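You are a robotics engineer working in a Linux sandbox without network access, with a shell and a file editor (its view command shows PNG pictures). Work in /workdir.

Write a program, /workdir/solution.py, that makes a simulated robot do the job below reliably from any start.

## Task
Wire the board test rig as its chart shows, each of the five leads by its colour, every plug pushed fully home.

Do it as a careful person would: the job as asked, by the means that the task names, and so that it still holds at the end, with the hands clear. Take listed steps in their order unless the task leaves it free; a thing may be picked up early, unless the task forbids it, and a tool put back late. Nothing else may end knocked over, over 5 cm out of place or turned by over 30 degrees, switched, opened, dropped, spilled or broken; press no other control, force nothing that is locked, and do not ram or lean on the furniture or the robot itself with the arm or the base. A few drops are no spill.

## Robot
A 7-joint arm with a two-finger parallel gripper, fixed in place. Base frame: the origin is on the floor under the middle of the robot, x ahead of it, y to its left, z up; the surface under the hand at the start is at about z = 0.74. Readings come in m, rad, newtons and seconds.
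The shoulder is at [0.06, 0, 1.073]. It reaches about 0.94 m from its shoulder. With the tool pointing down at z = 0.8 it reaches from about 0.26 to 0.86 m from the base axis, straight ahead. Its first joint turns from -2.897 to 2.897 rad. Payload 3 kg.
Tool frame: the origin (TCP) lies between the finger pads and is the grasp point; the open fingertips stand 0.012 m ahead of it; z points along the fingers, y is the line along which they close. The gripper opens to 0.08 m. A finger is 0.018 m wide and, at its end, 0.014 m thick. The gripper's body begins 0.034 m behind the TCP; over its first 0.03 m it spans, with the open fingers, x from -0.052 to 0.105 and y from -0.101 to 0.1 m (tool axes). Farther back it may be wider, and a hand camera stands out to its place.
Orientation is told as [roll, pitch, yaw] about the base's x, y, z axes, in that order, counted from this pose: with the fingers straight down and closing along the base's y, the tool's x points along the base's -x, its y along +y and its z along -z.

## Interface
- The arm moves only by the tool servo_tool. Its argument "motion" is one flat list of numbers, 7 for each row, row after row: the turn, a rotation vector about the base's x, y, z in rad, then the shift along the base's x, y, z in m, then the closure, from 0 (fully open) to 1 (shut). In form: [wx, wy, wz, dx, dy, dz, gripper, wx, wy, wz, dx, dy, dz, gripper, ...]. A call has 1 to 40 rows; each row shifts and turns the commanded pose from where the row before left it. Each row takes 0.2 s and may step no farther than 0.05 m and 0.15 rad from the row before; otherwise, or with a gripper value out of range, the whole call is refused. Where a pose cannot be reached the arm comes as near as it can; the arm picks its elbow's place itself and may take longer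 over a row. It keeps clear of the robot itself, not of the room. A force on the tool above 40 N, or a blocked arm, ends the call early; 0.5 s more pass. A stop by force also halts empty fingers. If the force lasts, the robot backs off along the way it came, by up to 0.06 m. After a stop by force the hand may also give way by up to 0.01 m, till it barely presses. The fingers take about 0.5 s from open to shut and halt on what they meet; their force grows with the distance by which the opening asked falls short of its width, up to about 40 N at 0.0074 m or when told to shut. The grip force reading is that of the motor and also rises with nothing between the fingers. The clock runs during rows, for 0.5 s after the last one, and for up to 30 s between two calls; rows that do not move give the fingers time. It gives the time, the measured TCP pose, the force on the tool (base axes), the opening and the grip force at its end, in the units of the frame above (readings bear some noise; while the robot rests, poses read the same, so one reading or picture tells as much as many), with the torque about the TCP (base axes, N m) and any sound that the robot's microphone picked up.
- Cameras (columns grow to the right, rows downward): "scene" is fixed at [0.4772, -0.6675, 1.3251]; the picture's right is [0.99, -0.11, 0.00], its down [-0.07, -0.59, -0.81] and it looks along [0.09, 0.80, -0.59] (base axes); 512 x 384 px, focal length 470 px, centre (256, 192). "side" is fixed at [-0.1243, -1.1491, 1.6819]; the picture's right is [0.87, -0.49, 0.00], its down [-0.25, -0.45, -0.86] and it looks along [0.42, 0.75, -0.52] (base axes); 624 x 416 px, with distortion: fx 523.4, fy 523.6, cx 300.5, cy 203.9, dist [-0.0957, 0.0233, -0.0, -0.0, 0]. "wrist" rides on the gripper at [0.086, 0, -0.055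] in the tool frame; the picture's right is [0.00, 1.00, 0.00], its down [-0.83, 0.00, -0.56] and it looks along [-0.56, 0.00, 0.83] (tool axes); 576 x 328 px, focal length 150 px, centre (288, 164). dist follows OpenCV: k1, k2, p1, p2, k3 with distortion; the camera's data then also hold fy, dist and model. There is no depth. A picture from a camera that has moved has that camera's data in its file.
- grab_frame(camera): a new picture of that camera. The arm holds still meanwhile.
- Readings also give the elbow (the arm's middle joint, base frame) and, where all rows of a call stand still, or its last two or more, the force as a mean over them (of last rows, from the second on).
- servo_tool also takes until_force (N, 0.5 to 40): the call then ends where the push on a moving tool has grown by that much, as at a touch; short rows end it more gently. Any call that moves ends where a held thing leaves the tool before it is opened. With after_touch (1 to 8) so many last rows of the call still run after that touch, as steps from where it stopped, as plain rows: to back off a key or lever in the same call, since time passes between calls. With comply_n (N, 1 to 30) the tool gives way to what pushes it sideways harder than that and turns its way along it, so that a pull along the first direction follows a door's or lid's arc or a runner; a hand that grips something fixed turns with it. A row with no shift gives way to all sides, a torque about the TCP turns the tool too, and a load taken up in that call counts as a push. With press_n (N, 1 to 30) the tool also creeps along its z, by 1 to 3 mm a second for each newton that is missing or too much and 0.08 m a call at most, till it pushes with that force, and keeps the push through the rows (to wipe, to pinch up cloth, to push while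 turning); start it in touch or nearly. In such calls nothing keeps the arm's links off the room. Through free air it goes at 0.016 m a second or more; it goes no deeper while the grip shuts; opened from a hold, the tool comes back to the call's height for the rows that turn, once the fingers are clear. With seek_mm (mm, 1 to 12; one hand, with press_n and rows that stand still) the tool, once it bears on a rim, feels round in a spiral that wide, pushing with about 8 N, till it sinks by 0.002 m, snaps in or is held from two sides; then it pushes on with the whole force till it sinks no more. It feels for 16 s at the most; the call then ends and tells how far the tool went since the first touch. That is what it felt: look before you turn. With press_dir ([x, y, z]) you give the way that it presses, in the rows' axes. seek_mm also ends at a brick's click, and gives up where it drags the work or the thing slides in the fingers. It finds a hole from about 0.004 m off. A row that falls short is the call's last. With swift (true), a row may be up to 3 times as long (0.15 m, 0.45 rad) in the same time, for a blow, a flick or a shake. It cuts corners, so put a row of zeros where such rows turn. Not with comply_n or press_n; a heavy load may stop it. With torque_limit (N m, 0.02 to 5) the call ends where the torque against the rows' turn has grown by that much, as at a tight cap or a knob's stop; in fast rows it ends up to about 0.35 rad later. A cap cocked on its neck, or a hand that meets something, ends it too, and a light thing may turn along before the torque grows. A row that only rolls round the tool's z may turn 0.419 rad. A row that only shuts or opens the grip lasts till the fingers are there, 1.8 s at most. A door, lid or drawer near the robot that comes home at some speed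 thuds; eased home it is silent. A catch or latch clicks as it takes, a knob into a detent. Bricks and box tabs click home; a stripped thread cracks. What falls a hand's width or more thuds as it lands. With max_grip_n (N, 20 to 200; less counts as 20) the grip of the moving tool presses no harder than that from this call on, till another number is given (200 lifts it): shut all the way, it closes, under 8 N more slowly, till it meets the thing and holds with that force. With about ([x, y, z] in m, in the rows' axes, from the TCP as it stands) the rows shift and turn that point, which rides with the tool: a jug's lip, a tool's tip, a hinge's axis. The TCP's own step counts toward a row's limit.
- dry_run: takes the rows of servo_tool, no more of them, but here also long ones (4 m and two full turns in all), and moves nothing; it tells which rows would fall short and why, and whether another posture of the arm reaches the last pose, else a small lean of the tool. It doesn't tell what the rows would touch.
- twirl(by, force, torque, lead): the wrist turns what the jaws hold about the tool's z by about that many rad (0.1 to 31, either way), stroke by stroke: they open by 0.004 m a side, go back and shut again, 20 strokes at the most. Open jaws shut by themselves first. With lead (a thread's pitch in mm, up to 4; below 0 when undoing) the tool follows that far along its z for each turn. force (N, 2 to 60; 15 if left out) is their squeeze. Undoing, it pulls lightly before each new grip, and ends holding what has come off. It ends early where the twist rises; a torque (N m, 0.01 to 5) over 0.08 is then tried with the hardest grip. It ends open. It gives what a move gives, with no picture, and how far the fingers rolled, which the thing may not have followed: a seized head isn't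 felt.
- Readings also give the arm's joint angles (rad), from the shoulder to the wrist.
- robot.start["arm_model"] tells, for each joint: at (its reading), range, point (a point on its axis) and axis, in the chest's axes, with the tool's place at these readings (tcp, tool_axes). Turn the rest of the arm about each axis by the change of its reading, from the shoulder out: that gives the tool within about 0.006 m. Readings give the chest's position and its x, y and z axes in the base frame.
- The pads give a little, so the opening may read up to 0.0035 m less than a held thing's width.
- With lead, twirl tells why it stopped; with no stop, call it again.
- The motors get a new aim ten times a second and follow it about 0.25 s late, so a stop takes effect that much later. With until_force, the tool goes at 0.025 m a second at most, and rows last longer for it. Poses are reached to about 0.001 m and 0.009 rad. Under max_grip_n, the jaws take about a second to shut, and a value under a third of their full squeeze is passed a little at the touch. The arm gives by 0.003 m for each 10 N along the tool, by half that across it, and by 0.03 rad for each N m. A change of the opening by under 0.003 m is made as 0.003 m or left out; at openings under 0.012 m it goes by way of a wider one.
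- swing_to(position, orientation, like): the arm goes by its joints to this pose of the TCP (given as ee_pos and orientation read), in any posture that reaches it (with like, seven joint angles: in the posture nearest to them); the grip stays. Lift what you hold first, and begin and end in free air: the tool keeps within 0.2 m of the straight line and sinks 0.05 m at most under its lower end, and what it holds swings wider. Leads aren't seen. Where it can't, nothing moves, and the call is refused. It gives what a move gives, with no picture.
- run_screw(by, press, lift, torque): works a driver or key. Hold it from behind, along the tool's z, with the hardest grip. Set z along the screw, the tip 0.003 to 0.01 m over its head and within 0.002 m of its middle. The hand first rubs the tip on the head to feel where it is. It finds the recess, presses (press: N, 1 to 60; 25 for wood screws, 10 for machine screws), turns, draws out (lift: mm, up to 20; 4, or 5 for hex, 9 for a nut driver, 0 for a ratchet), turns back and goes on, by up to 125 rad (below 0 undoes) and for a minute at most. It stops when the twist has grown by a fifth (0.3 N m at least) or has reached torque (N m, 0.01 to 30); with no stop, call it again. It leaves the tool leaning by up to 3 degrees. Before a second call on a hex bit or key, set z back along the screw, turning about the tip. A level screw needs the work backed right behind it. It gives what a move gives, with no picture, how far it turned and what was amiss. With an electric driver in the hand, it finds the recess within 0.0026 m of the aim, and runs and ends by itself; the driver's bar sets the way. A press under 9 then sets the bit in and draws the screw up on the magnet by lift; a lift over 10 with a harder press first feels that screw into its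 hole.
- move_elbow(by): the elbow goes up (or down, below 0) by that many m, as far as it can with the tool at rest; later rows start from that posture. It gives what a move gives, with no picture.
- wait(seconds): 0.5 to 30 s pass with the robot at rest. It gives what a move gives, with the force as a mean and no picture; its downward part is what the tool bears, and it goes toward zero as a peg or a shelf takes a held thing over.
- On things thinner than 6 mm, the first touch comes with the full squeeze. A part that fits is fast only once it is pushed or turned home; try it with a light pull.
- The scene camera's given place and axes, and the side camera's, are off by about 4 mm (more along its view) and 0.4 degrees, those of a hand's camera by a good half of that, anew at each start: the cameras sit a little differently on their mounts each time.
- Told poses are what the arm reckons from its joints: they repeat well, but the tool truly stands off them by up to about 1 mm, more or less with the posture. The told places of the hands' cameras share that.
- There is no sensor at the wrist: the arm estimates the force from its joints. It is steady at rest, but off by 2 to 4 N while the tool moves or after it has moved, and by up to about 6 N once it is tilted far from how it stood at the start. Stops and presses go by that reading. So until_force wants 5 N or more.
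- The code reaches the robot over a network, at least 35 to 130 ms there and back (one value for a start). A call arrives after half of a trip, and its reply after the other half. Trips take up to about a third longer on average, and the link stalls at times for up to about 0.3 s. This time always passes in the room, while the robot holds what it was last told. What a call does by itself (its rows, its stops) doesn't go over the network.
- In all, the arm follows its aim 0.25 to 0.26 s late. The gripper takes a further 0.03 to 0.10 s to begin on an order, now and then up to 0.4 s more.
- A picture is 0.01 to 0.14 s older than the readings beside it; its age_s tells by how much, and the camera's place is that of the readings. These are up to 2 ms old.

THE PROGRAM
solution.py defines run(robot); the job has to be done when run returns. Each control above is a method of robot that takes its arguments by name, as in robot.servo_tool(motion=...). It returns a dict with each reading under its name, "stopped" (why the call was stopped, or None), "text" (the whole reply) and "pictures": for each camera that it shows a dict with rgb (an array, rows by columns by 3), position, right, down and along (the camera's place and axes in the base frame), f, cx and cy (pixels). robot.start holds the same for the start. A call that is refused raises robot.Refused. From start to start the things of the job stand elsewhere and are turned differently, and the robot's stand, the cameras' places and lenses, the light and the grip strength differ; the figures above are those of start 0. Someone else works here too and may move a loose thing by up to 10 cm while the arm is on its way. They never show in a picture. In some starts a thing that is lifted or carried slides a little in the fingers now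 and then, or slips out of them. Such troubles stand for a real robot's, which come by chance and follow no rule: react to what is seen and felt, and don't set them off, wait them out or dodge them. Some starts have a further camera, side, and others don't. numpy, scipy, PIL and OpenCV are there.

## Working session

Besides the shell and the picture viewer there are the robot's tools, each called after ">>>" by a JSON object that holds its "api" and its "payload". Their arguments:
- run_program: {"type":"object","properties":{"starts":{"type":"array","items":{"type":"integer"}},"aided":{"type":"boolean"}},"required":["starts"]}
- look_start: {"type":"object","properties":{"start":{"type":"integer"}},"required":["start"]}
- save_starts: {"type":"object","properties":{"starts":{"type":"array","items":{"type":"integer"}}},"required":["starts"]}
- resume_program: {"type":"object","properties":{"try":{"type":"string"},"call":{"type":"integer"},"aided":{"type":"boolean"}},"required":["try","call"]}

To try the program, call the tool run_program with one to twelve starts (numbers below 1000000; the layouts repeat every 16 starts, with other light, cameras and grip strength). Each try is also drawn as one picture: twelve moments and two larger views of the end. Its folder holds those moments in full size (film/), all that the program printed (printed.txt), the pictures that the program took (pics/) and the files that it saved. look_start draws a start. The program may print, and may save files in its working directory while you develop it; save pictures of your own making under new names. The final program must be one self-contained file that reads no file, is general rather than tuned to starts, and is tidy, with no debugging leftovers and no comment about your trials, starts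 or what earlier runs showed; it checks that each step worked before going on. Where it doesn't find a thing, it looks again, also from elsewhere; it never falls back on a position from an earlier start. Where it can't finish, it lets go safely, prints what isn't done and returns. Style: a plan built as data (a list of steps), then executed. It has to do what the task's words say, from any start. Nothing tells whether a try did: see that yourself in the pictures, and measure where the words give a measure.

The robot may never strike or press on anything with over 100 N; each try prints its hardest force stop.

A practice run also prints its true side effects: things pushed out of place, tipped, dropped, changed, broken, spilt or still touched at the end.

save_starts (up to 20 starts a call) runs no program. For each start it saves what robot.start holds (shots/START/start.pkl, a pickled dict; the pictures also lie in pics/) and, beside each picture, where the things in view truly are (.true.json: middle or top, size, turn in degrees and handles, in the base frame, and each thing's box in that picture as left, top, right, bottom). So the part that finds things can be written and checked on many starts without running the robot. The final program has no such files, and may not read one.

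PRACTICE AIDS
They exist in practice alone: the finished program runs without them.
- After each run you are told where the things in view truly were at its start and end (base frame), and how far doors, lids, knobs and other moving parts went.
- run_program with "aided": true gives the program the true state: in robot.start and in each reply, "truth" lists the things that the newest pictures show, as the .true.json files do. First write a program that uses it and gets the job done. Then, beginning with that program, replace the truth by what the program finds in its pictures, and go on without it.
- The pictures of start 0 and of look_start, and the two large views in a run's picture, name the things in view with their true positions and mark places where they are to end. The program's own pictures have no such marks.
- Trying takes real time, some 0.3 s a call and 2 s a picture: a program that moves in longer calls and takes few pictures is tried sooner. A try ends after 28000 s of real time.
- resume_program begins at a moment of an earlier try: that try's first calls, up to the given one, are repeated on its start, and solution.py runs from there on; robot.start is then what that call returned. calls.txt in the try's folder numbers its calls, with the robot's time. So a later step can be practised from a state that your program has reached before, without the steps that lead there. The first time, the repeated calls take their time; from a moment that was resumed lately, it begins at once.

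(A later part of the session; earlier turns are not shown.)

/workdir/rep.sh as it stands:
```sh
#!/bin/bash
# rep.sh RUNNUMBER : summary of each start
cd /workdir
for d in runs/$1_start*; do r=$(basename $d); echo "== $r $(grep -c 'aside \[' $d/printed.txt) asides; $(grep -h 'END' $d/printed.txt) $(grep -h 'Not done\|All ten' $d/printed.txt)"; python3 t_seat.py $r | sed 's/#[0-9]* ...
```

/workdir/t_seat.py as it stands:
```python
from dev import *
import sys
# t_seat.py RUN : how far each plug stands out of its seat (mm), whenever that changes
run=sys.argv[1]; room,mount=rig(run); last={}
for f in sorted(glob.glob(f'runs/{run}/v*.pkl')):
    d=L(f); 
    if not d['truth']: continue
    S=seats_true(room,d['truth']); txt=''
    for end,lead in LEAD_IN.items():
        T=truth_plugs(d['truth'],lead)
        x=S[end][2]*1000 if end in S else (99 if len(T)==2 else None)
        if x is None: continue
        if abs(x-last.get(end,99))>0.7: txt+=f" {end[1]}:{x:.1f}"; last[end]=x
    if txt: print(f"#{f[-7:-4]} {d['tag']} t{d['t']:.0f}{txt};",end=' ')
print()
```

>>> {"api": "run_program", "payload": {"starts": [48,49,51,55,56,57,58,60,61,63], "aided": true}}

```text
start 48: the program ran to its end; ended at 2222 s after 1353 calls; force stops 0; side effects: none; picture: runs/024_start48/film.png
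truly, at the start (base frame, m): red test lead middle [0.512, 0.359, 0.743]; red banana plug middle [0.489, 0.262, 0.746], turned 179.0 degrees; red banana plug middle [0.531, 0.261, 0.746], turned 179.0 degrees; yellow test lead middle [0.467, 0.023, 0.743]; yellow banana plug middle [0.458, 0.128, 0.746], turned -7.0 degrees; yellow banana plug middle [0.5, 0.123, 0.746], turned -7.0 degrees; black test lead middle [0.59, 0.277, 0.742]; black banana plug middle [0.601, 0.125, 0.746], turned -168.0 degrees; black banana plug middle [0.642, 0.134, 0.746], turned -168.0 degrees; white usb lead middle [0.462, -0.226, 0.742]; white wide usb plug middle [0.474, -0.129, 0.744], turned -20.0 degrees; white small usb plug middle [0.514, -0.144, 0.744], turned -20.0 degrees; blue usb lead middle [0.569, -0.185, 0.742]; blue wide usb plug middle [0.583, -0.085, 0.744], turned -20.0 degrees; blue small usb plug middle [0.622, -0.099, 0.744], turned -20.0 degrees
truly, at the end (base frame, m): red test lead middle [0.623, 0.251, 0.792]; red banana plug middle [0.683, 0.219, 0.787], turned 91.0 degrees; red banana plug middle [0.684, 0.302, 0.766], turned -90.0 degrees; yellow test lead middle [0.733, 0.135, 0.84]; yellow banana plug middle [0.683, 0.19, 0.787], turned -136.0 degrees; yellow banana plug middle [0.691, 0.078, 0.779], turned 90.0 degrees; black test lead middle [0.628, 0.204, 0.772]; black banana plug middle [0.691, 0.04, 0.779], turned 90.0 degrees; black banana plug middle [0.684, 0.378, 0.766], turned -90.0 degrees; white usb lead middle [0.59, -0.207, 0.747]; white wide usb plug middle [0.673, -0.235, 0.754], turned -90.0 degrees; white small usb plug middle [0.672, -0.157, 0.753], turned -90.0 degrees; blue usb lead middle [0.579, -0.066, 0.747]; blue wide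 usb plug middle [0.673, -0.112, 0.753], turned -90.0 degrees; blue small usb plug middle [0.662, -0.012, 0.753], turned -90.0 degrees
                                                                                                                                                                                                                                                                                                                                                                                                                                                                                                                                                                                                                                                                                                                                                                                                                                                                                                                                                                                                                                                                                                                                                                                                                                                                                                                                                                                                                                                                                                                                                                                                                                                                                                                                                                                                                                                                                                                                                                                                                                                                                                                                                                                                                                                                                                                                                         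                                                                                                                                                                                                                                         .

start 49: the program ran to its end; ended at 1588 s after 1063 calls; force stops 0; side effects: none; picture: runs/024_start49/film.png
truly, at the start (base frame, m): red test lead middle [0.329, 0.381, 0.743]; red banana plug middle [0.338, 0.281, 0.746], turned -162.0 degrees; red banana plug middle [0.378, 0.294, 0.746], turned -162.0 degrees; yellow test lead middle [0.503, 0.206, 0.743]; yellow banana plug middle [0.461, 0.302, 0.746], turned 12.0 degrees; yellow banana plug middle [0.502, 0.311, 0.746], turned 12.0 degrees; black test lead middle [0.377, 0.493, 0.742]; black banana plug middle [0.503, 0.408, 0.746], turned -116.0 degrees; black banana plug middle [0.521, 0.446, 0.746], turned -116.0 degrees; white usb lead middle [0.676, 0.055, 0.742]; white wide usb plug middle [0.631, 0.141, 0.744], turned 15.0 degrees; white small usb plug middle [0.672, 0.152, 0.744], turned 15.0 degrees; blue usb lead middle [0.747, 0.151, 0.742]; blue wide usb plug middle [0.675, 0.222, 0.744], turned 34.0 degrees; blue small usb plug middle [0.71, 0.245, 0.744], turned 33.0 degrees
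truly, at the end (base frame, m): red test lead middle [0.449, 0.513, 0.777]; red banana plug middle [0.505, 0.532, 0.787], turned 135.0 degrees; red banana plug middle [0.447, 0.591, 0.766], turned -45.0 degrees; yellow test lead middle [0.599, 0.506, 0.842]; yellow banana plug middle [0.526, 0.511, 0.787], turned -91.0 degrees; yellow banana plug middle [0.61, 0.437, 0.779], turned 136.0 degrees; black test lead middle [0.49, 0.492, 0.78]; black banana plug middle [0.393, 0.645, 0.766], turned -45.0 degrees; black banana plug middle [0.637, 0.411, 0.779], turned 135.0 degrees; white usb lead middle [0.744, 0.162, 0.747]; white wide usb plug middle [0.819, 0.203, 0.754], turned -45.0 degrees; white small usb plug middle [0.763, 0.258, 0.753], turned -44.0 degrees; blue usb lead middle [0.634, 0.256, 0.746]; blue wide usb plug middle [0.732, 0.289, 0.753], turned -45.0 degrees; blue small usb plug middle [0.654, 0.354, 0.753], turned -45.0 degrees
                                                                                                                                                                                                                                                                                                                                                                                                                                                                                                                                                                                                                                                                                                                                                                                                                                                                                                                                                                                                                                                                                                                                                                                                                                                                                                                                                                                                                                                                                             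                                                                                                                                                                                                                                                                                                                                                                                                                                                                                                                                                                                                                                                                                                                                                                                                                                                                                                                                                                                                                                                                                                     .

start 51: the program ran to its end; ended at 1737 s after 1257 calls; force stops 1, the hardest at 40 N; side effects: none; picture: runs/024_start51/film.png
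truly, at the start (base frame, m): red test lead middle [0.453, 0.173, 0.743]; red banana plug middle [0.419, 0.078, 0.746], turned 173.0 degrees; red banana plug middle [0.461, 0.073, 0.746], turned 172.0 degrees; yellow test lead middle [0.474, -0.093, 0.743]; yellow banana plug middle [0.402, -0.016, 0.746], turned 31.0 degrees; yellow banana plug middle [0.438, 0.006, 0.746], turned 31.0 degrees; black test lead middle [0.576, 0.049, 0.742]; black banana plug middle [0.582, -0.103, 0.746], turned -170.0 degrees; black banana plug middle [0.624, -0.095, 0.746], turned -170.0 degrees; white usb lead middle [0.498, -0.309, 0.742]; white wide usb plug middle [0.485, -0.213, 0.744], turned -5.0 degrees; white small usb plug middle [0.527, -0.217, 0.744], turned -5.0 degrees; blue usb lead middle [0.599, -0.33, 0.742]; blue wide usb plug middle [0.589, -0.229, 0.744], turned -6.0 degrees; blue small usb plug middle [0.63, -0.233, 0.744], turned -6.0 degrees
truly, at the end (base frame, m): red test lead middle [0.642, 0.133, 0.775]; red banana plug middle [0.683, 0.119, 0.787], turned 91.0 degrees; red banana plug middle [0.684, 0.202, 0.766], turned -89.0 degrees; yellow test lead middle [0.735, 0.035, 0.831]; yellow banana plug middle [0.683, 0.09, 0.787], turned -137.0 degrees; yellow banana plug middle [0.691, -0.022, 0.779], turned 90.0 degrees; black test lead middle [0.644, 0.129, 0.777]; black banana plug middle [0.691, -0.06, 0.779], turned 89.0 degrees; black banana plug middle [0.684, 0.278, 0.766], turned -90.0 degrees; white usb lead middle [0.584, -0.296, 0.747]; white wide usb plug middle [0.673, -0.335, 0.754], turned -90.0 degrees; white small usb plug middle [0.672, -0.257, 0.753], turned -90.0 degrees; blue usb lead middle [0.586, -0.179, 0.747]; blue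 wide usb plug middle [0.673, -0.213, 0.753], turned -90.0 degrees; blue small usb plug middle [0.662, -0.112, 0.753], turned -90.0 degrees
                                                                                                                                                                                                                                                                                                                                                                                                                                                                                                                                                                                                                                                                                                                                                                                                                                                                                                                                                                                                                                                                                                                                                                                                                                                                                                                                                                                                                                                                                                                                                                                                                                                                                                                                                                                                                                                                                                                                                                                                                                                                                                                                                                                                                                                                                                                                                    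                                                                                                                                                                                                                                              .

start 55: the simulator could not run this start; take another

start 56: the program ran to its end; ended at 2599 s after 1843 calls; force stops 0; side effects: none; picture: runs/024_start56/film.png
truly, at the start (base frame, m): red test lead middle [0.577, 0.175, 0.743]; red banana plug middle [0.529, 0.088, 0.746], turned 163.0 degrees; red banana plug middle [0.569, 0.076, 0.746], turned 163.0 degrees; yellow test lead middle [0.474, -0.109, 0.743]; yellow banana plug middle [0.439, -0.01, 0.746], turned 8.0 degrees; yellow banana plug middle [0.481, -0.004, 0.746], turned 8.0 degrees; black test lead middle [0.623, 0.066, 0.742]; black banana plug middle [0.592, -0.083, 0.746], turned 176.0 degrees; black banana plug middle [0.634, -0.086, 0.746], turned 176.0 degrees; white usb lead middle [0.532, -0.429, 0.742]; white wide usb plug middle [0.523, -0.332, 0.744], turned -7.0 degrees; white small usb plug middle [0.565, -0.338, 0.744], turned -7.0 degrees; blue usb lead middle [0.606, -0.408, 0.742]; blue wide usb plug middle [0.614, -0.307, 0.744], turned -17.0 degrees; blue small usb plug middle [0.655, -0.319, 0.744], turned -17.0 degrees
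truly, at the end (base frame, m): red test lead middle [0.644, 0.096, 0.812]; red banana plug middle [0.684, 0.152, 0.766], turned -90.0 degrees; red banana plug middle [0.683, 0.069, 0.787], turned 91.0 degrees; yellow test lead middle [0.733, -0.016, 0.837]; yellow banana plug middle [0.683, 0.04, 0.787], turned -135.0 degrees; yellow banana plug middle [0.691, -0.072, 0.779], turned 90.0 degrees; black test lead middle [0.655, 0.1, 0.791]; black banana plug middle [0.684, 0.228, 0.766], turned -90.0 degrees; black banana plug middle [0.691, -0.11, 0.779], turned 91.0 degrees; white usb lead middle [0.593, -0.364, 0.747]; white wide usb plug middle [0.673, -0.385, 0.754], turned -90.0 degrees; white small usb plug middle [0.672, -0.307, 0.753], turned -90.0 degrees; blue usb lead middle [0.58, -0.22, 0.747]; blue wide usb plug middle [0.673, -0.263, 0.753], turned -90.0 degrees; blue small usb plug middle [0.662, -0.162, 0.753], turned -90.0 degrees
                                                                                                                                                                                                                                                                                                                                                                                                                                                                                                                                                                                                                                                                                                                                                                                                                                                                                                                                                                                                                                                                                                                                                                                                                                                                                                                                                                                                                                                                                         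                                                                                                                                                                                                                                                                                                                                                                                                                                                                                                                                                                                                                                                                                                                                                                                                                                                                                                                                                                                                                                                                                                         .

start 57: the simulator could not run this start; take another

start 58: the simulator could not run this start; take another

start 60: the simulator could not run this start; take another

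start 61: the simulator could not run this start; take another

start 63: the program ran to its end; ended at 2251 s after 1596 calls; force stops 0; side effects: none; picture: runs/024_start63/film.png
truly, at the start (base frame, m): red test lead middle [0.47, 0.152, 0.743]; red banana plug middle [0.436, 0.058, 0.746], turned 173.0 degrees; red banana plug middle [0.478, 0.053, 0.746], turned 173.0 degrees; yellow test lead middle [0.594, -0.206, 0.743]; yellow banana plug middle [0.567, -0.124, 0.746], turned 31.0 degrees; yellow banana plug middle [0.603, -0.102, 0.746], turned 31.0 degrees; black test lead middle [0.617, 0.163, 0.742]; black banana plug middle [0.578, 0.022, 0.746], turned 161.0 degrees; black banana plug middle [0.618, 0.008, 0.746], turned 161.0 degrees; white usb lead middle [0.486, -0.322, 0.742]; white wide usb plug middle [0.493, -0.226, 0.744], turned -17.0 degrees; white small usb plug middle [0.533, -0.238, 0.744], turned -17.0 degrees; blue usb lead middle [0.611, -0.313, 0.742]; blue wide usb plug middle [0.636, -0.215, 0.744], turned -26.0 degrees; blue small usb plug middle [0.673, -0.233, 0.744], turned -26.0 degrees
truly, at the end (base frame, m): red test lead middle [0.623, 0.101, 0.792]; red banana plug middle [0.683, 0.07, 0.787], turned 91.0 degrees; red banana plug middle [0.684, 0.152, 0.766], turned -90.0 degrees; yellow test lead middle [0.721, -0.014, 0.843]; yellow banana plug middle [0.683, 0.04, 0.787], turned 134.0 degrees; yellow banana plug middle [0.691, -0.072, 0.779], turned 90.0 degrees; black test lead middle [0.637, 0.055, 0.779]; black banana plug middle [0.684, 0.228, 0.766], turned -90.0 degrees; black banana plug middle [0.691, -0.11, 0.779], turned 90.0 degrees; white usb lead middle [0.594, -0.366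, 0.747]; white wide usb plug middle [0.673, -0.385, 0.754], turned -90.0 degrees; white small usb plug middle [0.672, -0.307, 0.753], turned -90.0 degrees; blue usb lead middle [0.612, -0.256, 0.755]; blue wide usb plug middle [0.673, -0.263, 0.753], turned 90.0 degrees; blue small usb plug middle [0.662, -0.162, 0.753], turned 91.0 degrees
                                                                                                                                                                                                                                                                                                                                                                                                                                                                                                                                                                                                                                                                                                                                                                                                                                                                                                                                                                                                                                                                                                                                                                                                                                                                                                                                                                                                                                                                                                                                                                                                                                                                                                                                                                                                                                                                                                                                                                                                                                                                                                                                        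                                                                                                                                                                                                                                                                                                                                                                                                                                                          .
```

```bash
cd /workdir && ./rep.sh 024
```

```text
== 024_start48 5 asides; END 2221.4  All ten plugs are home.
t355 -:-0.3; t441 +:-0.3; t531 A:-0.6; t653 BAT+:-0.2; t825 COM:-0.6; t923 USB:0.2; t1132 OUT:0.2; t1296 IN:0.2; t1453 5V:0.3; t1568 -:99.0; t2014 -:-0.3; t2149 BAT-:-0.2; 
== 024_start49 3 asides; END 1587.7  All ten plugs are home.
t274 -:-0.7; t366 +:-0.7; t457 A:-0.7; t648 BAT+:-0.4; t806 COM:-0.7; t905 USB:-0.7; t996 OUT:1.1; t1136 IN:0.1; t1403 5V:0.8; t1514 BAT-:-0.4; 
== 024_start51 4 asides; END 1736.5  All ten plugs are home.
t352 -:-0.2; t439 +:-0.4; t524 A:-0.2; t943 BAT+:-0.1; t1085 COM:-0.2; t1210 USB:-0.2; t1296 OUT:-0.4; t1389 5V:-0.4; t1555 IN:-0.5; t1663 BAT-:-0.1; 
    [stop] 135.8 stopped in row 11: the force on the tool passed its limit at [0.0, -1.0, 0.8] [0.5819, -0.0988, 0.752]
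Trouble in step ('connect', 'yellow', 1, 0): the plug did not go in
== 024_start55 2 asides;  
t267 -:-0.3; t358 +:-0.5; t443 A:-0.4; t626 BAT+:-0.3; 
== 024_start56 6 asides; END 2599.4  Not done: black lead in supply -; red lead in supply +; red lead in meter A; yellow lead in meter COM
t184 -:-0.4; t445 +:-0.5; t588 A:-0.7; t800 BAT+:-0.5; t910 COM:-0.7; t1146 OUT:-0.3; t1365 USB:-0.0; t1455 IN:-0.3; t1620 5V:-0.3; t1748 BAT-:-0.5; 
Trouble in step ('inspect',): there is no way to the plug
Trouble in step ('inspect',): there is no way to the plug
Trouble in step ('inspect',): there is no way to the plug
Trouble in step ('inspect',): there is no way to the plug
Trouble in step ('inspect',): there is no way to the plug
Trouble in step ('inspect',): there is no way to the plug
Trouble in step ('inspect',): there is no way to the plug
Trouble in step ('inspect',): there is no way to the plug
Trouble in step ('inspect',): there is no way to the plug
Trouble in step ('inspect',): there is no way to the plug
Trouble in step ('inspect',): there is no way to the plug
Trouble in step ('inspect',): there is no way to the plug
    look red n2 0.66 out 3.5
    look red n3 0.57 out 2.5
    look red n2 0.61 out 4.0
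    look red n3 0.53 out 3.0
    look red n2 0.62 out 3.5
    look red n3 0.54 out 2.5
    look red n2 0.61 out 4.0
    look red n3 0.53 out 3.0
    look red n2 0.62 out 4.0
    look red n3 0.54 out 3.0
    look red n2 0.64 out 4.0
    look red n3 0.56 out 3.0
    look red n2 0.64 out 4.5
    look red n3 0.56 out 3.5
    look red n2 0.64 out 3.5
    look red n3 0.56 out 2.5
    look red n2 0.62 out 3.5
    look red n3 0.54 out 2.5
    look red n2 0.64 out 3.5
    look red n3 0.55 out 2.5
    look red n2 0.61 out 3.5
    look red n3 0.54 out 2.5
    look red n2 0.64 out 4.0
    look red n3 0.55 out 2.5
== 024_start57 7 asides;  
t256 -:0.0; t338 +:-0.1; t546 A:-0.4; t619 -:1.0 +:99.0 A:0.6; t884 BAT+:-0.3; t1026 COM:-0.4; 
    [stop] 591.4 stopped in row 7: the force on the tool changed by as much a [7.1, 0.3, -0.8] [0.5544, 0.2268, 0.7908]
Trouble in step ('set_aside', 'black', (-220, 90, 0)): stopped in row 7: the force on the tool changed by as much as was asked; the commanded pose now lies on t
    [stop] 594.4 stopped in row 5: the force on the tool changed by as much a [9.4, -3.4, 2.2] [0.5322, 0.2392, 0.7915]
    [stop] 596.6 stopped in row 2: the force on the tool changed by as much a [5.5, -4.0, 4.4] [0.5375, 0.2358, 0.7622]
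== 024_start58 9 asides;  
t274 -:-0.6; t842 +:-0.6; t1165 A:-0.9; 
Trouble in step ('connect', 'red', 0, 1): neither plug of the lead was found where the fingers can take it
== 024_start60 2 asides;  
t326 -:-1.2; t412 +:-1.2; t498 A:-0.4; 
== 024_start61 2 asides;  
t260 -:0.3; t348 +:-0.5; t431 A:-0.7; t612 BAT+:-0.5; t856 COM:-0.7; t950 USB:0.1; 
== 024_start63 10 asides; END 2251.0  All ten plugs are home.
t307 -:-1.1; t391 +:-1.1; t478 A:-0.7; t866 BAT+:-0.6; t962 COM:-0.7; t1095 OUT:-0.2; t1168 OUT:99.0; t1466 USB:0.2; t1736 IN:-0.2; t1830 5V:0.4; t1943 BAT-:-0.6; t2185 OUT:-0.2; 
Trouble in step ('inspect',): the plug is not in its socket
    look white n2 0.87 out 2.0
    look white n3 0.87 out 2.0
    look blue n2 -103.47 out 12.0
    look blue n3 -114.64 out 12.0
```

```bash
cd /workdir && ls && wc -l src/*
```

```text
base0.py
base1.py
build.sh
dev.py
dev_hook.py
dev_truth.py
ed.py
exp.py
exp_job.py
exp_truth.py
he0.pkl
hv.py
lay.py
lib.py
mkres.py
mont.py
old_g_eyes.py
old_h_job.py
pics
pl.sh
rep.sh
runs
sc.pkl
shots
show.py
solution.py
src
src_023
start0
t.py
t1.py
t2.py
t_ck.py
t_ck2.py
t_ck3.py
t_cl.py
t_cov.py
t_sc.py
t_sc2.py
t_sc3.py
t_seat.py
t_top.py
t_tr.py
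t_v.py
tools.py
v
  112 src/a_head.py
  223 src/b_geom.py
  123 src/c_rig.py
  118 src/c_room.py
  130 src/d_arm.py
   81 src/e_survey.py
  291 src/f_plugs.py
  166 src/g_eyes.py
  553 src/h_job.py
 1797 total
```

```bash
cd /workdir && cat src/h_job.py
```

```text
# ---------------------------------------------------------------- handling plugs

TIP_GAP = 0.0012
OVER_CABLES = 0.0045
HOVER = 0.04
SNAG_FORCE = 14
PROBES = sorted(((1.6 * column, 1.8 * row + 0.9 * (column % 2)) for column in range(-2, 3) for row in range(-3, 3)),
                key=lambda probe: math.hypot(1.7 * probe[0], probe[1] + 0.4))[:18]


def fingertip_drop(tilt):
    """How far the fingers reach below the grasp point."""
    return 0.012 * math.cos(tilt) + 0.009 * abs(math.sin(tilt))


def fingertips(pose):
    """The height of the fingers' lowest edge."""
    return pose.point[2] - fingertip_drop(pose.tilt)


def wrist_twist(pose):
    """How far the wrist is turned from the middle of its range."""
    return abs(pose.yaw - bearing(pose.point) - rad(45))


def hold_on(kind, slope, back, tip_gap=TIP_GAP):
    """The hold (degrees, mm) that takes a lying plug with the fingertips tip_gap over the bench."""
    tilt = rad(min(slope, 180 - slope))
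    return Hold.of(rad(slope), back * MM, fingertip_drop(tilt) + tip_gap - kind.body[2] / 2)


def working_holds(kind):
    """Holds in which a plug can be pushed home, the best first."""
    if kind.name == "banana":
        return [hold_on(kind, 47, back) for back in (20, 24)]
    return [hold_on(kind, slope, back) for back in (15, 19) for slope in (180, 165)]


def shifting_holds(kind):
    """Holds that serve to lay a plug, or a piece of cable, elsewhere."""
    if kind == CABLE:
        return [hold_on(kind, slope, 8, -0.003) for slope in (180, 0)]
    return ([hold_on(kind, slope, back) for back in (14, 21, 6) for slope in (180, 0, 20, 160)]
            + [hold_on(kind, slope, back, OVER_CABLES) for back in (14, 19, 7) for slope in (180, 0)])


def jaw_width(kind):
    return max(kind.body[1] + 0.009, 0.016)


def as_felt(part, kinds, opening):
    """The plug of one of these kinds that fits the fingers' opening, or None. A banana plug may be held by its edges."""
    for kind in kinds if part.kind != CABLE else ():
        flat = Plug.about(kind, part.middle, part.yaw, part.dip)
        if abs(opening - flat.width) < 0.0008:
            return flat
        on_edge = replace(flat, roll=math.pi / 4)
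        if kind.name == "banana" and flat.width < opening < on_edge.width + 0.0005:
            return on_edge
    return None


def standing_off(seat, gap):
    """The plug drawn back from its seat until its tip is gap before the socket."""
    return seat.shifted(-seat.axes[:, 0] * (seat.kind.pin[0] + gap))


def approach_gap(end):
    return 0.03 if INSTRUMENTS[end[0]].size[2] > 60 else 0.015


@dataclass(frozen=True)
class Grasp(Sighting):
    """A hold on a part of a lead that was seen."""
    hold: Hold = None

    @property
    def pose(self):
        return self.hold.pose_for(self.part)

    @property
    def cargo(self):
        return cargo_points(self.hold, self.part.kind)

    @property
    def frees(self):
        """Whether the lead's end can be drawn out from under another lead by this grasp."""
        return 0 < self.covered < self.behind - 0.015


class Planner:
    """Chooses grasps, ways and places that the hand has room for and the arm can reach."""

    def __init__(self, arm, room, eyes):
        self.arm, self.room, self.eyes = arm, room, eyes
        self.tried, self.parked = [], []

    def fits(self, grasp):
        return min(self.room.clearance(grasp.pose.shifted(UP * rise), jaw_width(grasp.part.kind))
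                   for rise in (0, HOVER)) > 0.003

    def times_tried(self, grasp):
        """How often the fingers have gone for this lead at this very spot."""
        return sum(other.lead == grasp.lead and np.linalg.norm(other.pose.point - grasp.pose.point) < 0.006
                   for other in self.tried)

    def way_to(self, grasp):
        hover = grasp.pose.shifted(UP * HOVER)
        return find_way(self.arm, self.room, hover, jaw_width(grasp.part.kind), 0.15, after=[grasp.pose])

    def seats_for(self, end, hold, roll):
        """Poses for the plug in its socket that leave the hand room, the best first."""
        upright = self.room.seat(end).dip > 0
        rated = []
        for swivel in np.radians((0, 15, -15, 30, -30, 45, -45, 60, -60) if upright else (0,)):
            seat = replace(self.room.seat(end, swivel), roll=roll)
            gap = min(self.room.clearance(hold.pose_for(plug), seat.width + 0.005)
                      for plug in (seat, standing_off(seat, 0.01)))
            if gap > 0.001:
                rated.append((min(gap, 0.004) - 0.002 * abs(swivel), seat))
        return [seat for _, seat in sorted(rated, key=lambda pair: -pair[0])]

    def carry(self, grasp, end, before=()):
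        """A seat and the way to it, from the last of the poses before or else from where the tool is; or None."""
        start, hold = before[-1] if before else self.arm.aim, grasp.hold
        for seat in self.seats_for(end, hold, grasp.part.roll):
            goal = hold.pose_for(standing_off(seat, approach_gap(end)))
            over_others = np.linalg.norm(goal.point - start.point) > 0.25 and grasp.lead.length > 0.4 and seat.dip > 0
            way = find_way(self.arm, self.room, goal, seat.width, 0.16 if over_others else 0.04, grasp.cargo,
                           before, [hold.pose_for(seat.shifted(seat.axes[:, 0] * 0.012))])
            if way:
                return seat, way
        return None

    def working_grasp(self, plugs, ends):
        """A grasp in which a plug can be both picked up and pushed home in one of the sockets, or None."""
        for seen, end in itertools.product(plugs, ends):
            if seen.part.kind != self.room.seat(end).kind or seen.score < (0.82 if seen.part.dip > 0.1 else SURE):
                continue
            for hold in working_holds(seen.part.kind):
                grasp = Grasp(**vars(seen), hold=hold)
                print('      try', self.fits(grasp), self.eyes.in_fingers_way(grasp), self.times_tried(grasp))  # dev
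                if self.fits(grasp) and self.eyes.in_fingers_way(grasp) < 10 and self.times_tried(grasp) < 2:
                    way = self.way_to(grasp)
                    if way and self.carry(grasp, end, way + [grasp.pose]):
                        return grasp
        return None

    def shifting_grasp(self, plugs):
        """The grasp, on a plug or else on its cable, that meets the least of other leads and lifts none; or None."""
        rated = []
        for seen in plugs + [piece for seen in plugs for piece in self.eyes.cable_behind(seen)[::2]]:
            for rank, hold in enumerate(shifting_holds(seen.part.kind)):
                grasp = Grasp(**vars(seen), hold=hold)
                if self.fits(grasp):
                    twist = max(0.0, wrist_twist(grasp.pose) - rad(90))
                    cost = self.eyes.in_fingers_way(grasp) + 0.6 * rank + 5 * twist + 80 * self.times_tried(grasp)
                    cost += 200 * (any(plug.covered for plug in plugs) and not grasp.frees)
                    cost += 40 + 400 * seen.behind if seen.part.kind == CABLE else 70 * (seen.score < SURE)
                    rated.append((cost, grasp))
        for cost, grasp in sorted(rated, key=lambda pair: pair[0]):
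            if self.way_to(grasp):
                print('    shift grasp', grasp.part.kind.name, round(grasp.behind, 3), 'cov', round(grasp.covered, 3), round(cost), round(math.degrees(grasp.hold.slope)), grasp.hold.shoulder * 1000)  # dev
                return grasp
        return None

    def is_handy(self, place):
        """Whether a plug that is laid there can be picked up for its socket, even if its cable turns it a little."""
        for by in np.radians((0, -35, 35)):
            pose = working_holds(place.kind)[0].pose_for(Plug.about(place.kind, place.middle, place.yaw + by))
            outward = math.cos(pose.yaw - bearing(pose.point)) * math.sin(pose.tilt)
            wrist = np.linalg.norm(pose.point[:2]) - 0.2 * outward
            if not (wrist_twist(pose) < rad(150) and 0.42 < wrist < 0.78
                    and self.room.gap(pose.point + HAND_BODY @ pose.axes.T) > 0.02):
                return False
        return True

    def parking_places(self, grasp, near, urge):
        """Poses on the free bench for the held part that leave its plug handy, the best first.

        Urge weighs the distance from near against that from where the part lay.
        A cable turns its plug to point away from the lead's other end, and a plug trails behind a dragged cable.
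        """
        part, trailing = grasp.part, np.clip(grasp.behind - 0.015, 0.0, 0.11)
        anchors = [self.room.seated[end].point(-0.06) for end in grasp.lead.ends if end in self.room.seated]
        used = [place for lead, place in self.parked if lead == grasp.lead]
        grid, rated = (range(-300, -80, 30), range(-510, 331, 30)), []
        for (depth, left), crowding in zip(itertools.product(*grid), self.eyes.crowding(grasp, *grid).ravel()):
            middle = self.room.row.point((depth, left, 0)) + UP * part.kind.body[2] / 2
            remote = 0.7 * (np.linalg.norm(middle - part.middle) + urge * np.linalg.norm(middle - near)) + 2 * crowding
            remote += 2 * grasp.frees * max(0.0, grasp.covered + 0.05 - (part.middle - middle) @ heading(part.yaw))
            remote += 0.1 * sum(np.linalg.norm(middle - place) < 0.05 for place in used)
            for swing in np.radians(range(-150, 181, 30)):
                yaw = part.yaw + swing
                if all(np.linalg.norm(middle - heading(yaw) * 0.05 - anchor) < grasp.lead.length - max(grasp.behind, 0.025) - 0.075
                       for anchor in anchors):
                    strain = 0.04 * sum(abs(wrap(bearing(middle - anchor) - yaw)) for anchor in anchors)
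                    strain += 0.06 * abs(swing) + trailing * abs(wrap(bearing(part.middle - middle) - yaw))
                    rated.append((remote + strain, middle, yaw))
        for _, middle, yaw in sorted(rated, key=lambda entry: entry[0]):
            plug = Plug.about(part.kind, middle + heading(yaw) * trailing, yaw)
            if self.is_handy(plug) and self.eyes.bench_free(plug, part):
                yield Plug.about(part.kind, middle, yaw)

    def way_to_park(self, grasp, near, urge):
        """The way on which the held part is laid down on a free place of the bench."""
        for place in itertools.islice(self.parking_places(grasp, near, urge), 60):
            goal = replace(grasp.hold.pose_for(place), yaw=grasp.pose.yaw + place.yaw - grasp.part.yaw)
            goal = goal.shifted(UP * max(0.0, self.room.table + TIP_GAP - fingertips(goal)))
            if self.room.clearance(goal, jaw_width(place.kind)) > 0.003:
                over, floor = goal.shifted(UP * 0.01), 0.0 if grasp.frees else 0.05
                way = find_way(self.arm, self.room, over, self.arm.opening, floor, grasp.cargo, after=[goal])
                if way:
                    print('    aside', ((place.middle - self.room.row.foot) @ self.room.row.axes * 1000).round(), round(math.degrees(place.yaw - grasp.part.yaw)))  # dev
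                    self.parked.append((grasp.lead, place.middle))
                    return way + [goal]
        raise Trouble("there is no free place to lay the plug")

    def way_to_spread(self, grasp):
        """The way on which a lead, held by one plug, is lifted clear and then trailed across the free bench."""
        arm, row, lefts = self.arm, self.room.row, range(-330, 211, 30)
        crowding = self.eyes.crowding(grasp, (-250, -200, -150), lefts).mean(axis=0)
        here = (arm.point - row.foot) @ row.axes[:, 1] / MM
        spans = sorted((crowding[min(first, last):max(first, last) + 1].mean() + 1e-4 * abs(lefts[first] - here),
                        lefts[first], lefts[last])
                       for first, last in itertools.permutations(range(len(lefts)), 2) if abs(first - last) == 6)
        tilt, height = grasp.hold.pose_for(replace(grasp.part, dip=0.0)).tilt, min(grasp.lead.length, 0.42) / MM
        for _, first, last in spans:
            top, low = (Pose(row.point(place), arm.aim.yaw, tilt) for place in ((-220, first, height), (-220, last, 90)))
            way = find_way(arm, self.room, top, arm.opening, 0.0, grasp.cargo, after=[low])
            if way:
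                print('    spread', first, last)  # dev
                return way + [low]
        raise Trouble("there is no way to lift the lead")


class Wiring:
    """The steps of the job, and the skills that they are made of."""

    def __init__(self, robot):
        self.arm = Arm(robot)
        self.room = self.eyes = self.planner = self.held = None
        self.verified = set()

    def lower_beside(self, goal, tip_gap):
        """Bring the open fingers down to goal. Gives whether they got there without meeting anything."""
        arm, table = self.arm, self.room.table
        goal = goal.shifted(UP * max(0.0, table + tip_gap - fingertips(goal)))
        arm.go(goal.shifted(UP * HOVER))
        arm.go(goal.shifted(UP * 0.015), step=0.01)
        arm.settle(goal.shifted(UP * 0.008))
        if fingertips(goal) < table + 0.003:
            arm.move(goal.shifted(-UP * 0.006), step=0.0012, until_force=5)
            print('    touch', round((fingertips(arm.pose) - table) * 1000, 1))  # dev
            free = fingertips(arm.pose) < table + 0.0025
            arm.settle(goal.at_height(arm.point[2] + tip_gap - 0.0004))
        else:
            free = arm.move(goal, step=0.002, until_force=6)
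            arm.settle(goal if free else goal.at_height(arm.point[2] + 0.001))
        return free

    def pick_up(self, grasp):
        """Grip the part and note how it sits in the fingers. Gives whether it is a plug that is held squarely."""
        arm, lead, part = self.arm, grasp.lead, grasp.part
        way = self.planner.way_to(grasp)
        if not way:
            raise Trouble("there is no way to the plug")
        self.planner.tried.append(grasp)
        arm.width = jaw_width(part.kind) + 0.004 * (part.middle[2] - self.room.table > part.kind.body[2] / 2 + 0.001)
        arm.go(*way)
        if part.kind != CABLE:
            part = self.eyes.confirm(grasp)
        free = self.lower_beside(grasp.hold.pose_for(part), 0.0005 if part.kind == CABLE else TIP_GAP)
        if not free:
            self.planner.tried.append(grasp)
        if fingertips(arm.pose) > part.middle[2] + part.kind.body[2] / 2 - 0.002:
            raise Trouble("the fingers did not get down beside the plug")
        arm.grip(0.0)
        print('    grip', arm.opening, arm.robot.last['grip_force'])  # dev
        if not arm.is_holding():
            raise Trouble("the fingers closed on nothing")
        felt = as_felt(part, [self.room.seat(end).kind for end in lead.ends], arm.opening)
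        self.held = replace(grasp, part=felt or part, hold=grasp.hold.as_gripped(arm, felt or part))
        return bool(free and felt)

    def carry(self, way):
        """Take the held part along the way; a snag or a slip ends it."""
        self.arm.go(*way, step=0.015, swing=0.08, until_force=SNAG_FORCE)
        if not self.arm.is_holding():
            raise Trouble("the plug slipped out of the fingers")

    def let_go(self, retreat):
        self.arm.grip(self.arm.opening + 0.006)
        self.held = None
        self.arm.go(self.arm.aim.shifted(retreat * 0.03), step=0.008)
        self.arm.go(self.arm.aim.shifted(retreat * 0.03 + UP * 0.02), step=0.015)

    def lay_down(self, near, urge=0.4):
        """Lay the held part on the bench, so that its plug can be taken for its socket."""
        *way, goal = self.planner.way_to_park(self.held, near, urge)
        self.carry(way)
        self.arm.move(goal, step=0.004, until_force=6)
        self.let_go(UP)

    def press_in(self, seat, hold, limit):
        """Push the plug along the socket's axis with up to limit (N), and ease off again.

        Gives how far the plug then stands out from its seat.
        """
        arm, along = self.arm, seat.axes[:, 0]
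        home, idle = hold.pose_for(seat).point, arm.force
        log = []  # dev
        force = 0.0
        for _ in range(25):
            arm.nudge(along * np.clip((limit + 2 - force) / 3000, 0.0007, 0.003))
            short, force = (home - arm.point) @ along, (idle - arm.force) @ along
            log.append(f'{short * 1000:.1f}:{force:.0f}' + '!' * ('out of reach' in arm.robot.last['text']))  # dev
            on_rim = seat.kind.name == "banana" and force > 9 and short > 0.0115
            if on_rim or force > limit or short < -0.004 or arm.stopped:
                break
        print('    push', ' '.join(log), '| side', ((arm.point - home) @ seat.axes * 1000).round(1)[1:], ((arm.force - idle) @ seat.axes).round()[1:])  # dev
        arm.ease_off(force)
        return short

    def feel_in(self, seat, hold):
        """Feel for the socket and push the pin into it. Gives how far the plug still stands out."""
        for left, above in PROBES:
            trial = seat.shifted(seat.axes @ (0.0, left * MM, above * MM))
            self.arm.settle(hold.pose_for(standing_off(trial, 0.003)))
            short = self.press_in(trial, hold, 21)
            if seat.kind.pin[0] - short > min(seat.kind.pin[0] - 0.002, 0.0065):
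                return short
            self.arm.go(hold.pose_for(standing_off(trial, 0.003)), step=0.005)
        self.arm.go(hold.pose_for(standing_off(seat, 0.012)), step=0.005)
        raise Trouble("the plug did not go in")

    def push_home(self, end, seat, hold, short):
        """With the fingers round a plug whose pin is in its socket, take hold anew and push till it goes no farther."""
        arm, along = self.arm, seat.axes[:, 0]
        self.held = None
        self.room.seated.pop(end, None)
        for _ in range(5):
            before = max(short, 0.0)
            plug = seat.shifted(-along * before)
            arm.grip(seat.width + 0.005)
            arm.go(arm.aim.shifted(along * ((hold.pose_for(plug).point - arm.point) @ along - 0.003)), step=0.005)
            arm.grip(0.0)
            if not arm.is_holding():
                raise Trouble("the plug is not in its socket")
            gripped = hold.as_gripped(arm, plug)
            short = self.press_in(seat, gripped, 26)
            if before - max(short, 0.0) < 0.0008:
                break
        if short > 0.003:
            arm.go(gripped.pose_for(standing_off(seat, 0.012)), step=0.004)
            self.held = Grasp(LEAD_IN[end], seat, hold=gripped)
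            raise Trouble("the plug stuck on its way in")
        self.room.seated[end] = seat
        self.let_go(-arm.axes[:, 2])

    def insert(self, ends):
        """Take the held plug to one of these sockets and push it home. Gives whether there was a way to one."""
        lead, hold = self.held.lead, self.held.hold
        for end in ends:
            carry = self.room.seat(end).kind == self.held.part.kind and self.planner.carry(self.held, end)
            if carry:
                seat, way = carry
                self.carry(way)
                self.arm.robot.tag = 'hand ' + lead.name; self.arm.look()  # dev
                self.arm.robot.note(lead, hold.plug_at(self.arm.pose, seat.kind), f'in hand {self.arm.opening} {end[1]} sw {math.degrees(wrap(2 * (seat.yaw - self.room.row.yaw)) / 2):.0f}')  # dev
                self.push_home(end, seat, hold, self.feel_in(seat, hold))
                return True
        return False

    def return_to(self, end):
        """Bring the open fingers round the plug that should be in this socket. Gives its seat and the hold."""
        arm, room = self.arm, self.room
        before = room.seated.pop(end)
        hold = working_holds(before.kind)[0]
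        seats = self.planner.seats_for(end, hold, before.roll)
        room.seated[end] = before
        arm.width = before.width + 0.006
        for seat in sorted(seats, key=lambda seat: abs(wrap(seat.yaw - before.yaw))):
            goal = hold.pose_for(seat.shifted(-seat.axes[:, 0] * 0.003))
            way = find_way(arm, room, goal.shifted(-goal.axes[:, 2] * 0.04), arm.width, 0.15, after=[goal])
            if way:
                arm.go(*way)
                arm.go(goal, step=0.003, until_force=12)
                return seat, hold
        raise Trouble("there is no way to the plug")

    def unplug(self, end):
        """Draw the plug out of this socket and keep hold of it."""
        arm = self.arm
        seat, hold = self.return_to(end)
        del self.room.seated[end]
        arm.grip(0.0)
        if not arm.is_holding():
            raise Trouble("the plug is not in its socket")
        self.held = Grasp(LEAD_IN[end], seat, hold=hold.as_gripped(arm, seat))
        arm.go(self.held.hold.pose_for(standing_off(seat, approach_gap(end))), step=0.004)

    def lay_out(self, lead):
        """Fetch a plug that is out of sight or reach: lift its lead by the other end and lay it on the open bench."""
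        seated = [end for end in lead.ends if end in self.room.seated]
        if not seated:
            raise Trouble("neither plug of the lead was found where the fingers can take it")
        self.unplug(seated[0])
        self.carry(self.planner.way_to_spread(self.held))
        self.held = replace(self.held, part=self.held.hold.plug_at(self.arm.aim, self.held.part.kind))
        self.lay_down(self.held.part.middle)

    def in_front_of(self, point):
        return self.room.row.point((-130, (point - self.room.row.foot) @ self.room.row.axes[:, 1] / MM, 0))

    def back_off(self):
        """Draw the hand a little away from whatever it is near, on the freest way."""
        arm, out = self.arm, -self.room.row.axes[:, 0]

        def freedom(direction):
            return sum(min(0.008, self.room.clearance(arm.aim.shifted(direction * by), arm.width))
                       for by in (0.01, 0.02, 0.03, 0.04))

        direction = max((-arm.axes[:, 2], UP, unit(UP + out), unit(0.3 * UP + out)), key=freedom)
        arm.move(arm.aim.shifted(direction * 0.04), step=0.008, until_force=12)

    def recover(self):
        """Lay whatever is held back near its place, and take the open hand up and back to its first posture."""
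        arm = self.arm
        if self.held and arm.is_holding():
            try:
                self.lay_down(self.held.part.middle)
            except Trouble:
                arm.move(arm.aim.at_height(self.room.table + fingertip_drop(arm.aim.tilt) + 0.004), until_force=8)
        self.held = None
        arm.grip(max(arm.opening + 0.006, 0.016))
        if self.room:
            self.back_off()
        self.stand_clear()

    # the steps that a plan is made of

    def survey(self):
        if not self.room:
            self.room = survey(self.arm)
            self.eyes = Eyes(self.arm, self.room)
            self.planner = Planner(self.arm, self.room, self.eyes)
            _pk.dump(({n:(p.foot,p.yaw) for n,p in self.room.placements.items()},self.arm.mount),open('rig.pkl','wb'))  # dev
            print('RIG', self.room.row.foot, round(math.degrees(self.room.row.yaw), 1))  # dev

    def connect(self, colour, *which):
        """Push the lead's loose plugs home in these of its two sockets; two alike go in this order."""
        lead, shifts = CHART[colour], 0
        for moves in itertools.count():
            open_ends = [lead.ends[k] for k in which if lead.ends[k] not in self.room.seated]
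            ends = list({self.room.seat(end).kind: end for end in reversed(open_ends)}.values())[::-1]
            if not ends:
                return
            if moves == 10:
                raise Trouble("the plug does not stay where it can be taken")
            plugs = self.eyes.find(lead)
            free = shifts > 1 or not any(seen.covered for seen in plugs)
            working = self.planner.working_grasp(plugs, ends) if free else None
            grasp = working or (shifts < 4 and self.planner.shifting_grasp(plugs))
            if not grasp:
                self.lay_out(lead)
                shifts = 0
            elif self.pick_up(grasp) and working and self.insert(ends):
                shifts = 0
            else:
                self.lay_down(self.in_front_of(self.room.seat(ends[0]).shoulder))
                shifts += 1

    def set_aside(self, colour, place):
        """Lay the lead's loose plug near this place (mm, in the row's axes), out of the other leads' way."""
        lead, near = CHART[colour], self.room.row.point(place)
        for _ in range(2 if sum(end in self.room.seated for end in lead.ends) == 1 else 0):
            plugs = self.eyes.find(lead)
            far = [seen for seen in plugs if np.linalg.norm(seen.part.middle - near) > 0.13]
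            grasp = self.planner.shifting_grasp(far)
            if not grasp:
                break
            self.pick_up(grasp)
            self.lay_down(near, urge=2.5)

    def inspect(self):
        """Look at every plug in its socket, and push again those that are not seen to be home."""
        self.verified.clear()
        faces = {}
        for end, seat in sorted(self.room.seated.items(), key=lambda item: item[1].middle @ self.room.row.axes[:, 1]):
            faces.setdefault((end[0], seat.dip), []).append(end)
        for ends in faces.values():
            for end in self.eyes.doubtful(ends):
                self.push_home(end, *self.return_to(end), 0.0)
            self.verified.update(ends)

    def stand_clear(self):
        """Take the hand up and away from the rig, into the posture in which the arm began."""
        arm = self.arm
        for _ in range(4):
            way = find_way(arm, self.room, REST, arm.width, 0.2) if self.room else [REST]
            if way and arm.move(*way):
                return arm.unwind()
            if self.room:
                self.back_off()


# ---------------------------------------------------------------- the plan

REST = Pose(np.array([0.48, 0.0, 1.02]), 0.0)
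ATTEMPTS, ROUNDS = 4, 3
PLAN = [
    ("survey",),
    ("connect", "black", 0),
    ("connect", "red", 0, 1),
    ("set_aside", "black", (-220, 90, 0)),
    ("connect", "yellow", 1, 0),
    ("connect", "blue", 0, 1),
    ("connect", "white", 0, 1),
    ("connect", "black", 0, 1),
    ("inspect",),
    ("stand_clear",),
]


def carry_out(job, step):
    """Do one step of the plan, starting it anew after a trouble."""
    name, *arguments = step
    for _ in range(ATTEMPTS):
        print(name, *arguments, job.arm.robot.last['clock'])  # dev
        try:
            return getattr(job, name)(*arguments)
        except (Trouble, job.arm.robot.Refused) as trouble:
            print(f"Trouble in step {step}: {trouble}")
            job.recover()


def run(robot):
    robot = _Spy(robot)  # dev
    job = Wiring(robot)
    robot.w = job  # dev
    for _ in range(ROUNDS):
        for step in PLAN:
            carry_out(job, step)
            if not job.room:
                break
        missing = [f"{lead.name} lead in {' '.join(end)}" for end, lead in LEAD_IN.items() if end not in job.verified]
        if not missing:
            break
    print("Not done: " + "; ".join(missing) if missing else "All ten plugs are home.")
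    print('END', robot.last['clock'], '\n.' + ' ' * 2500 + '.')  # dev
```

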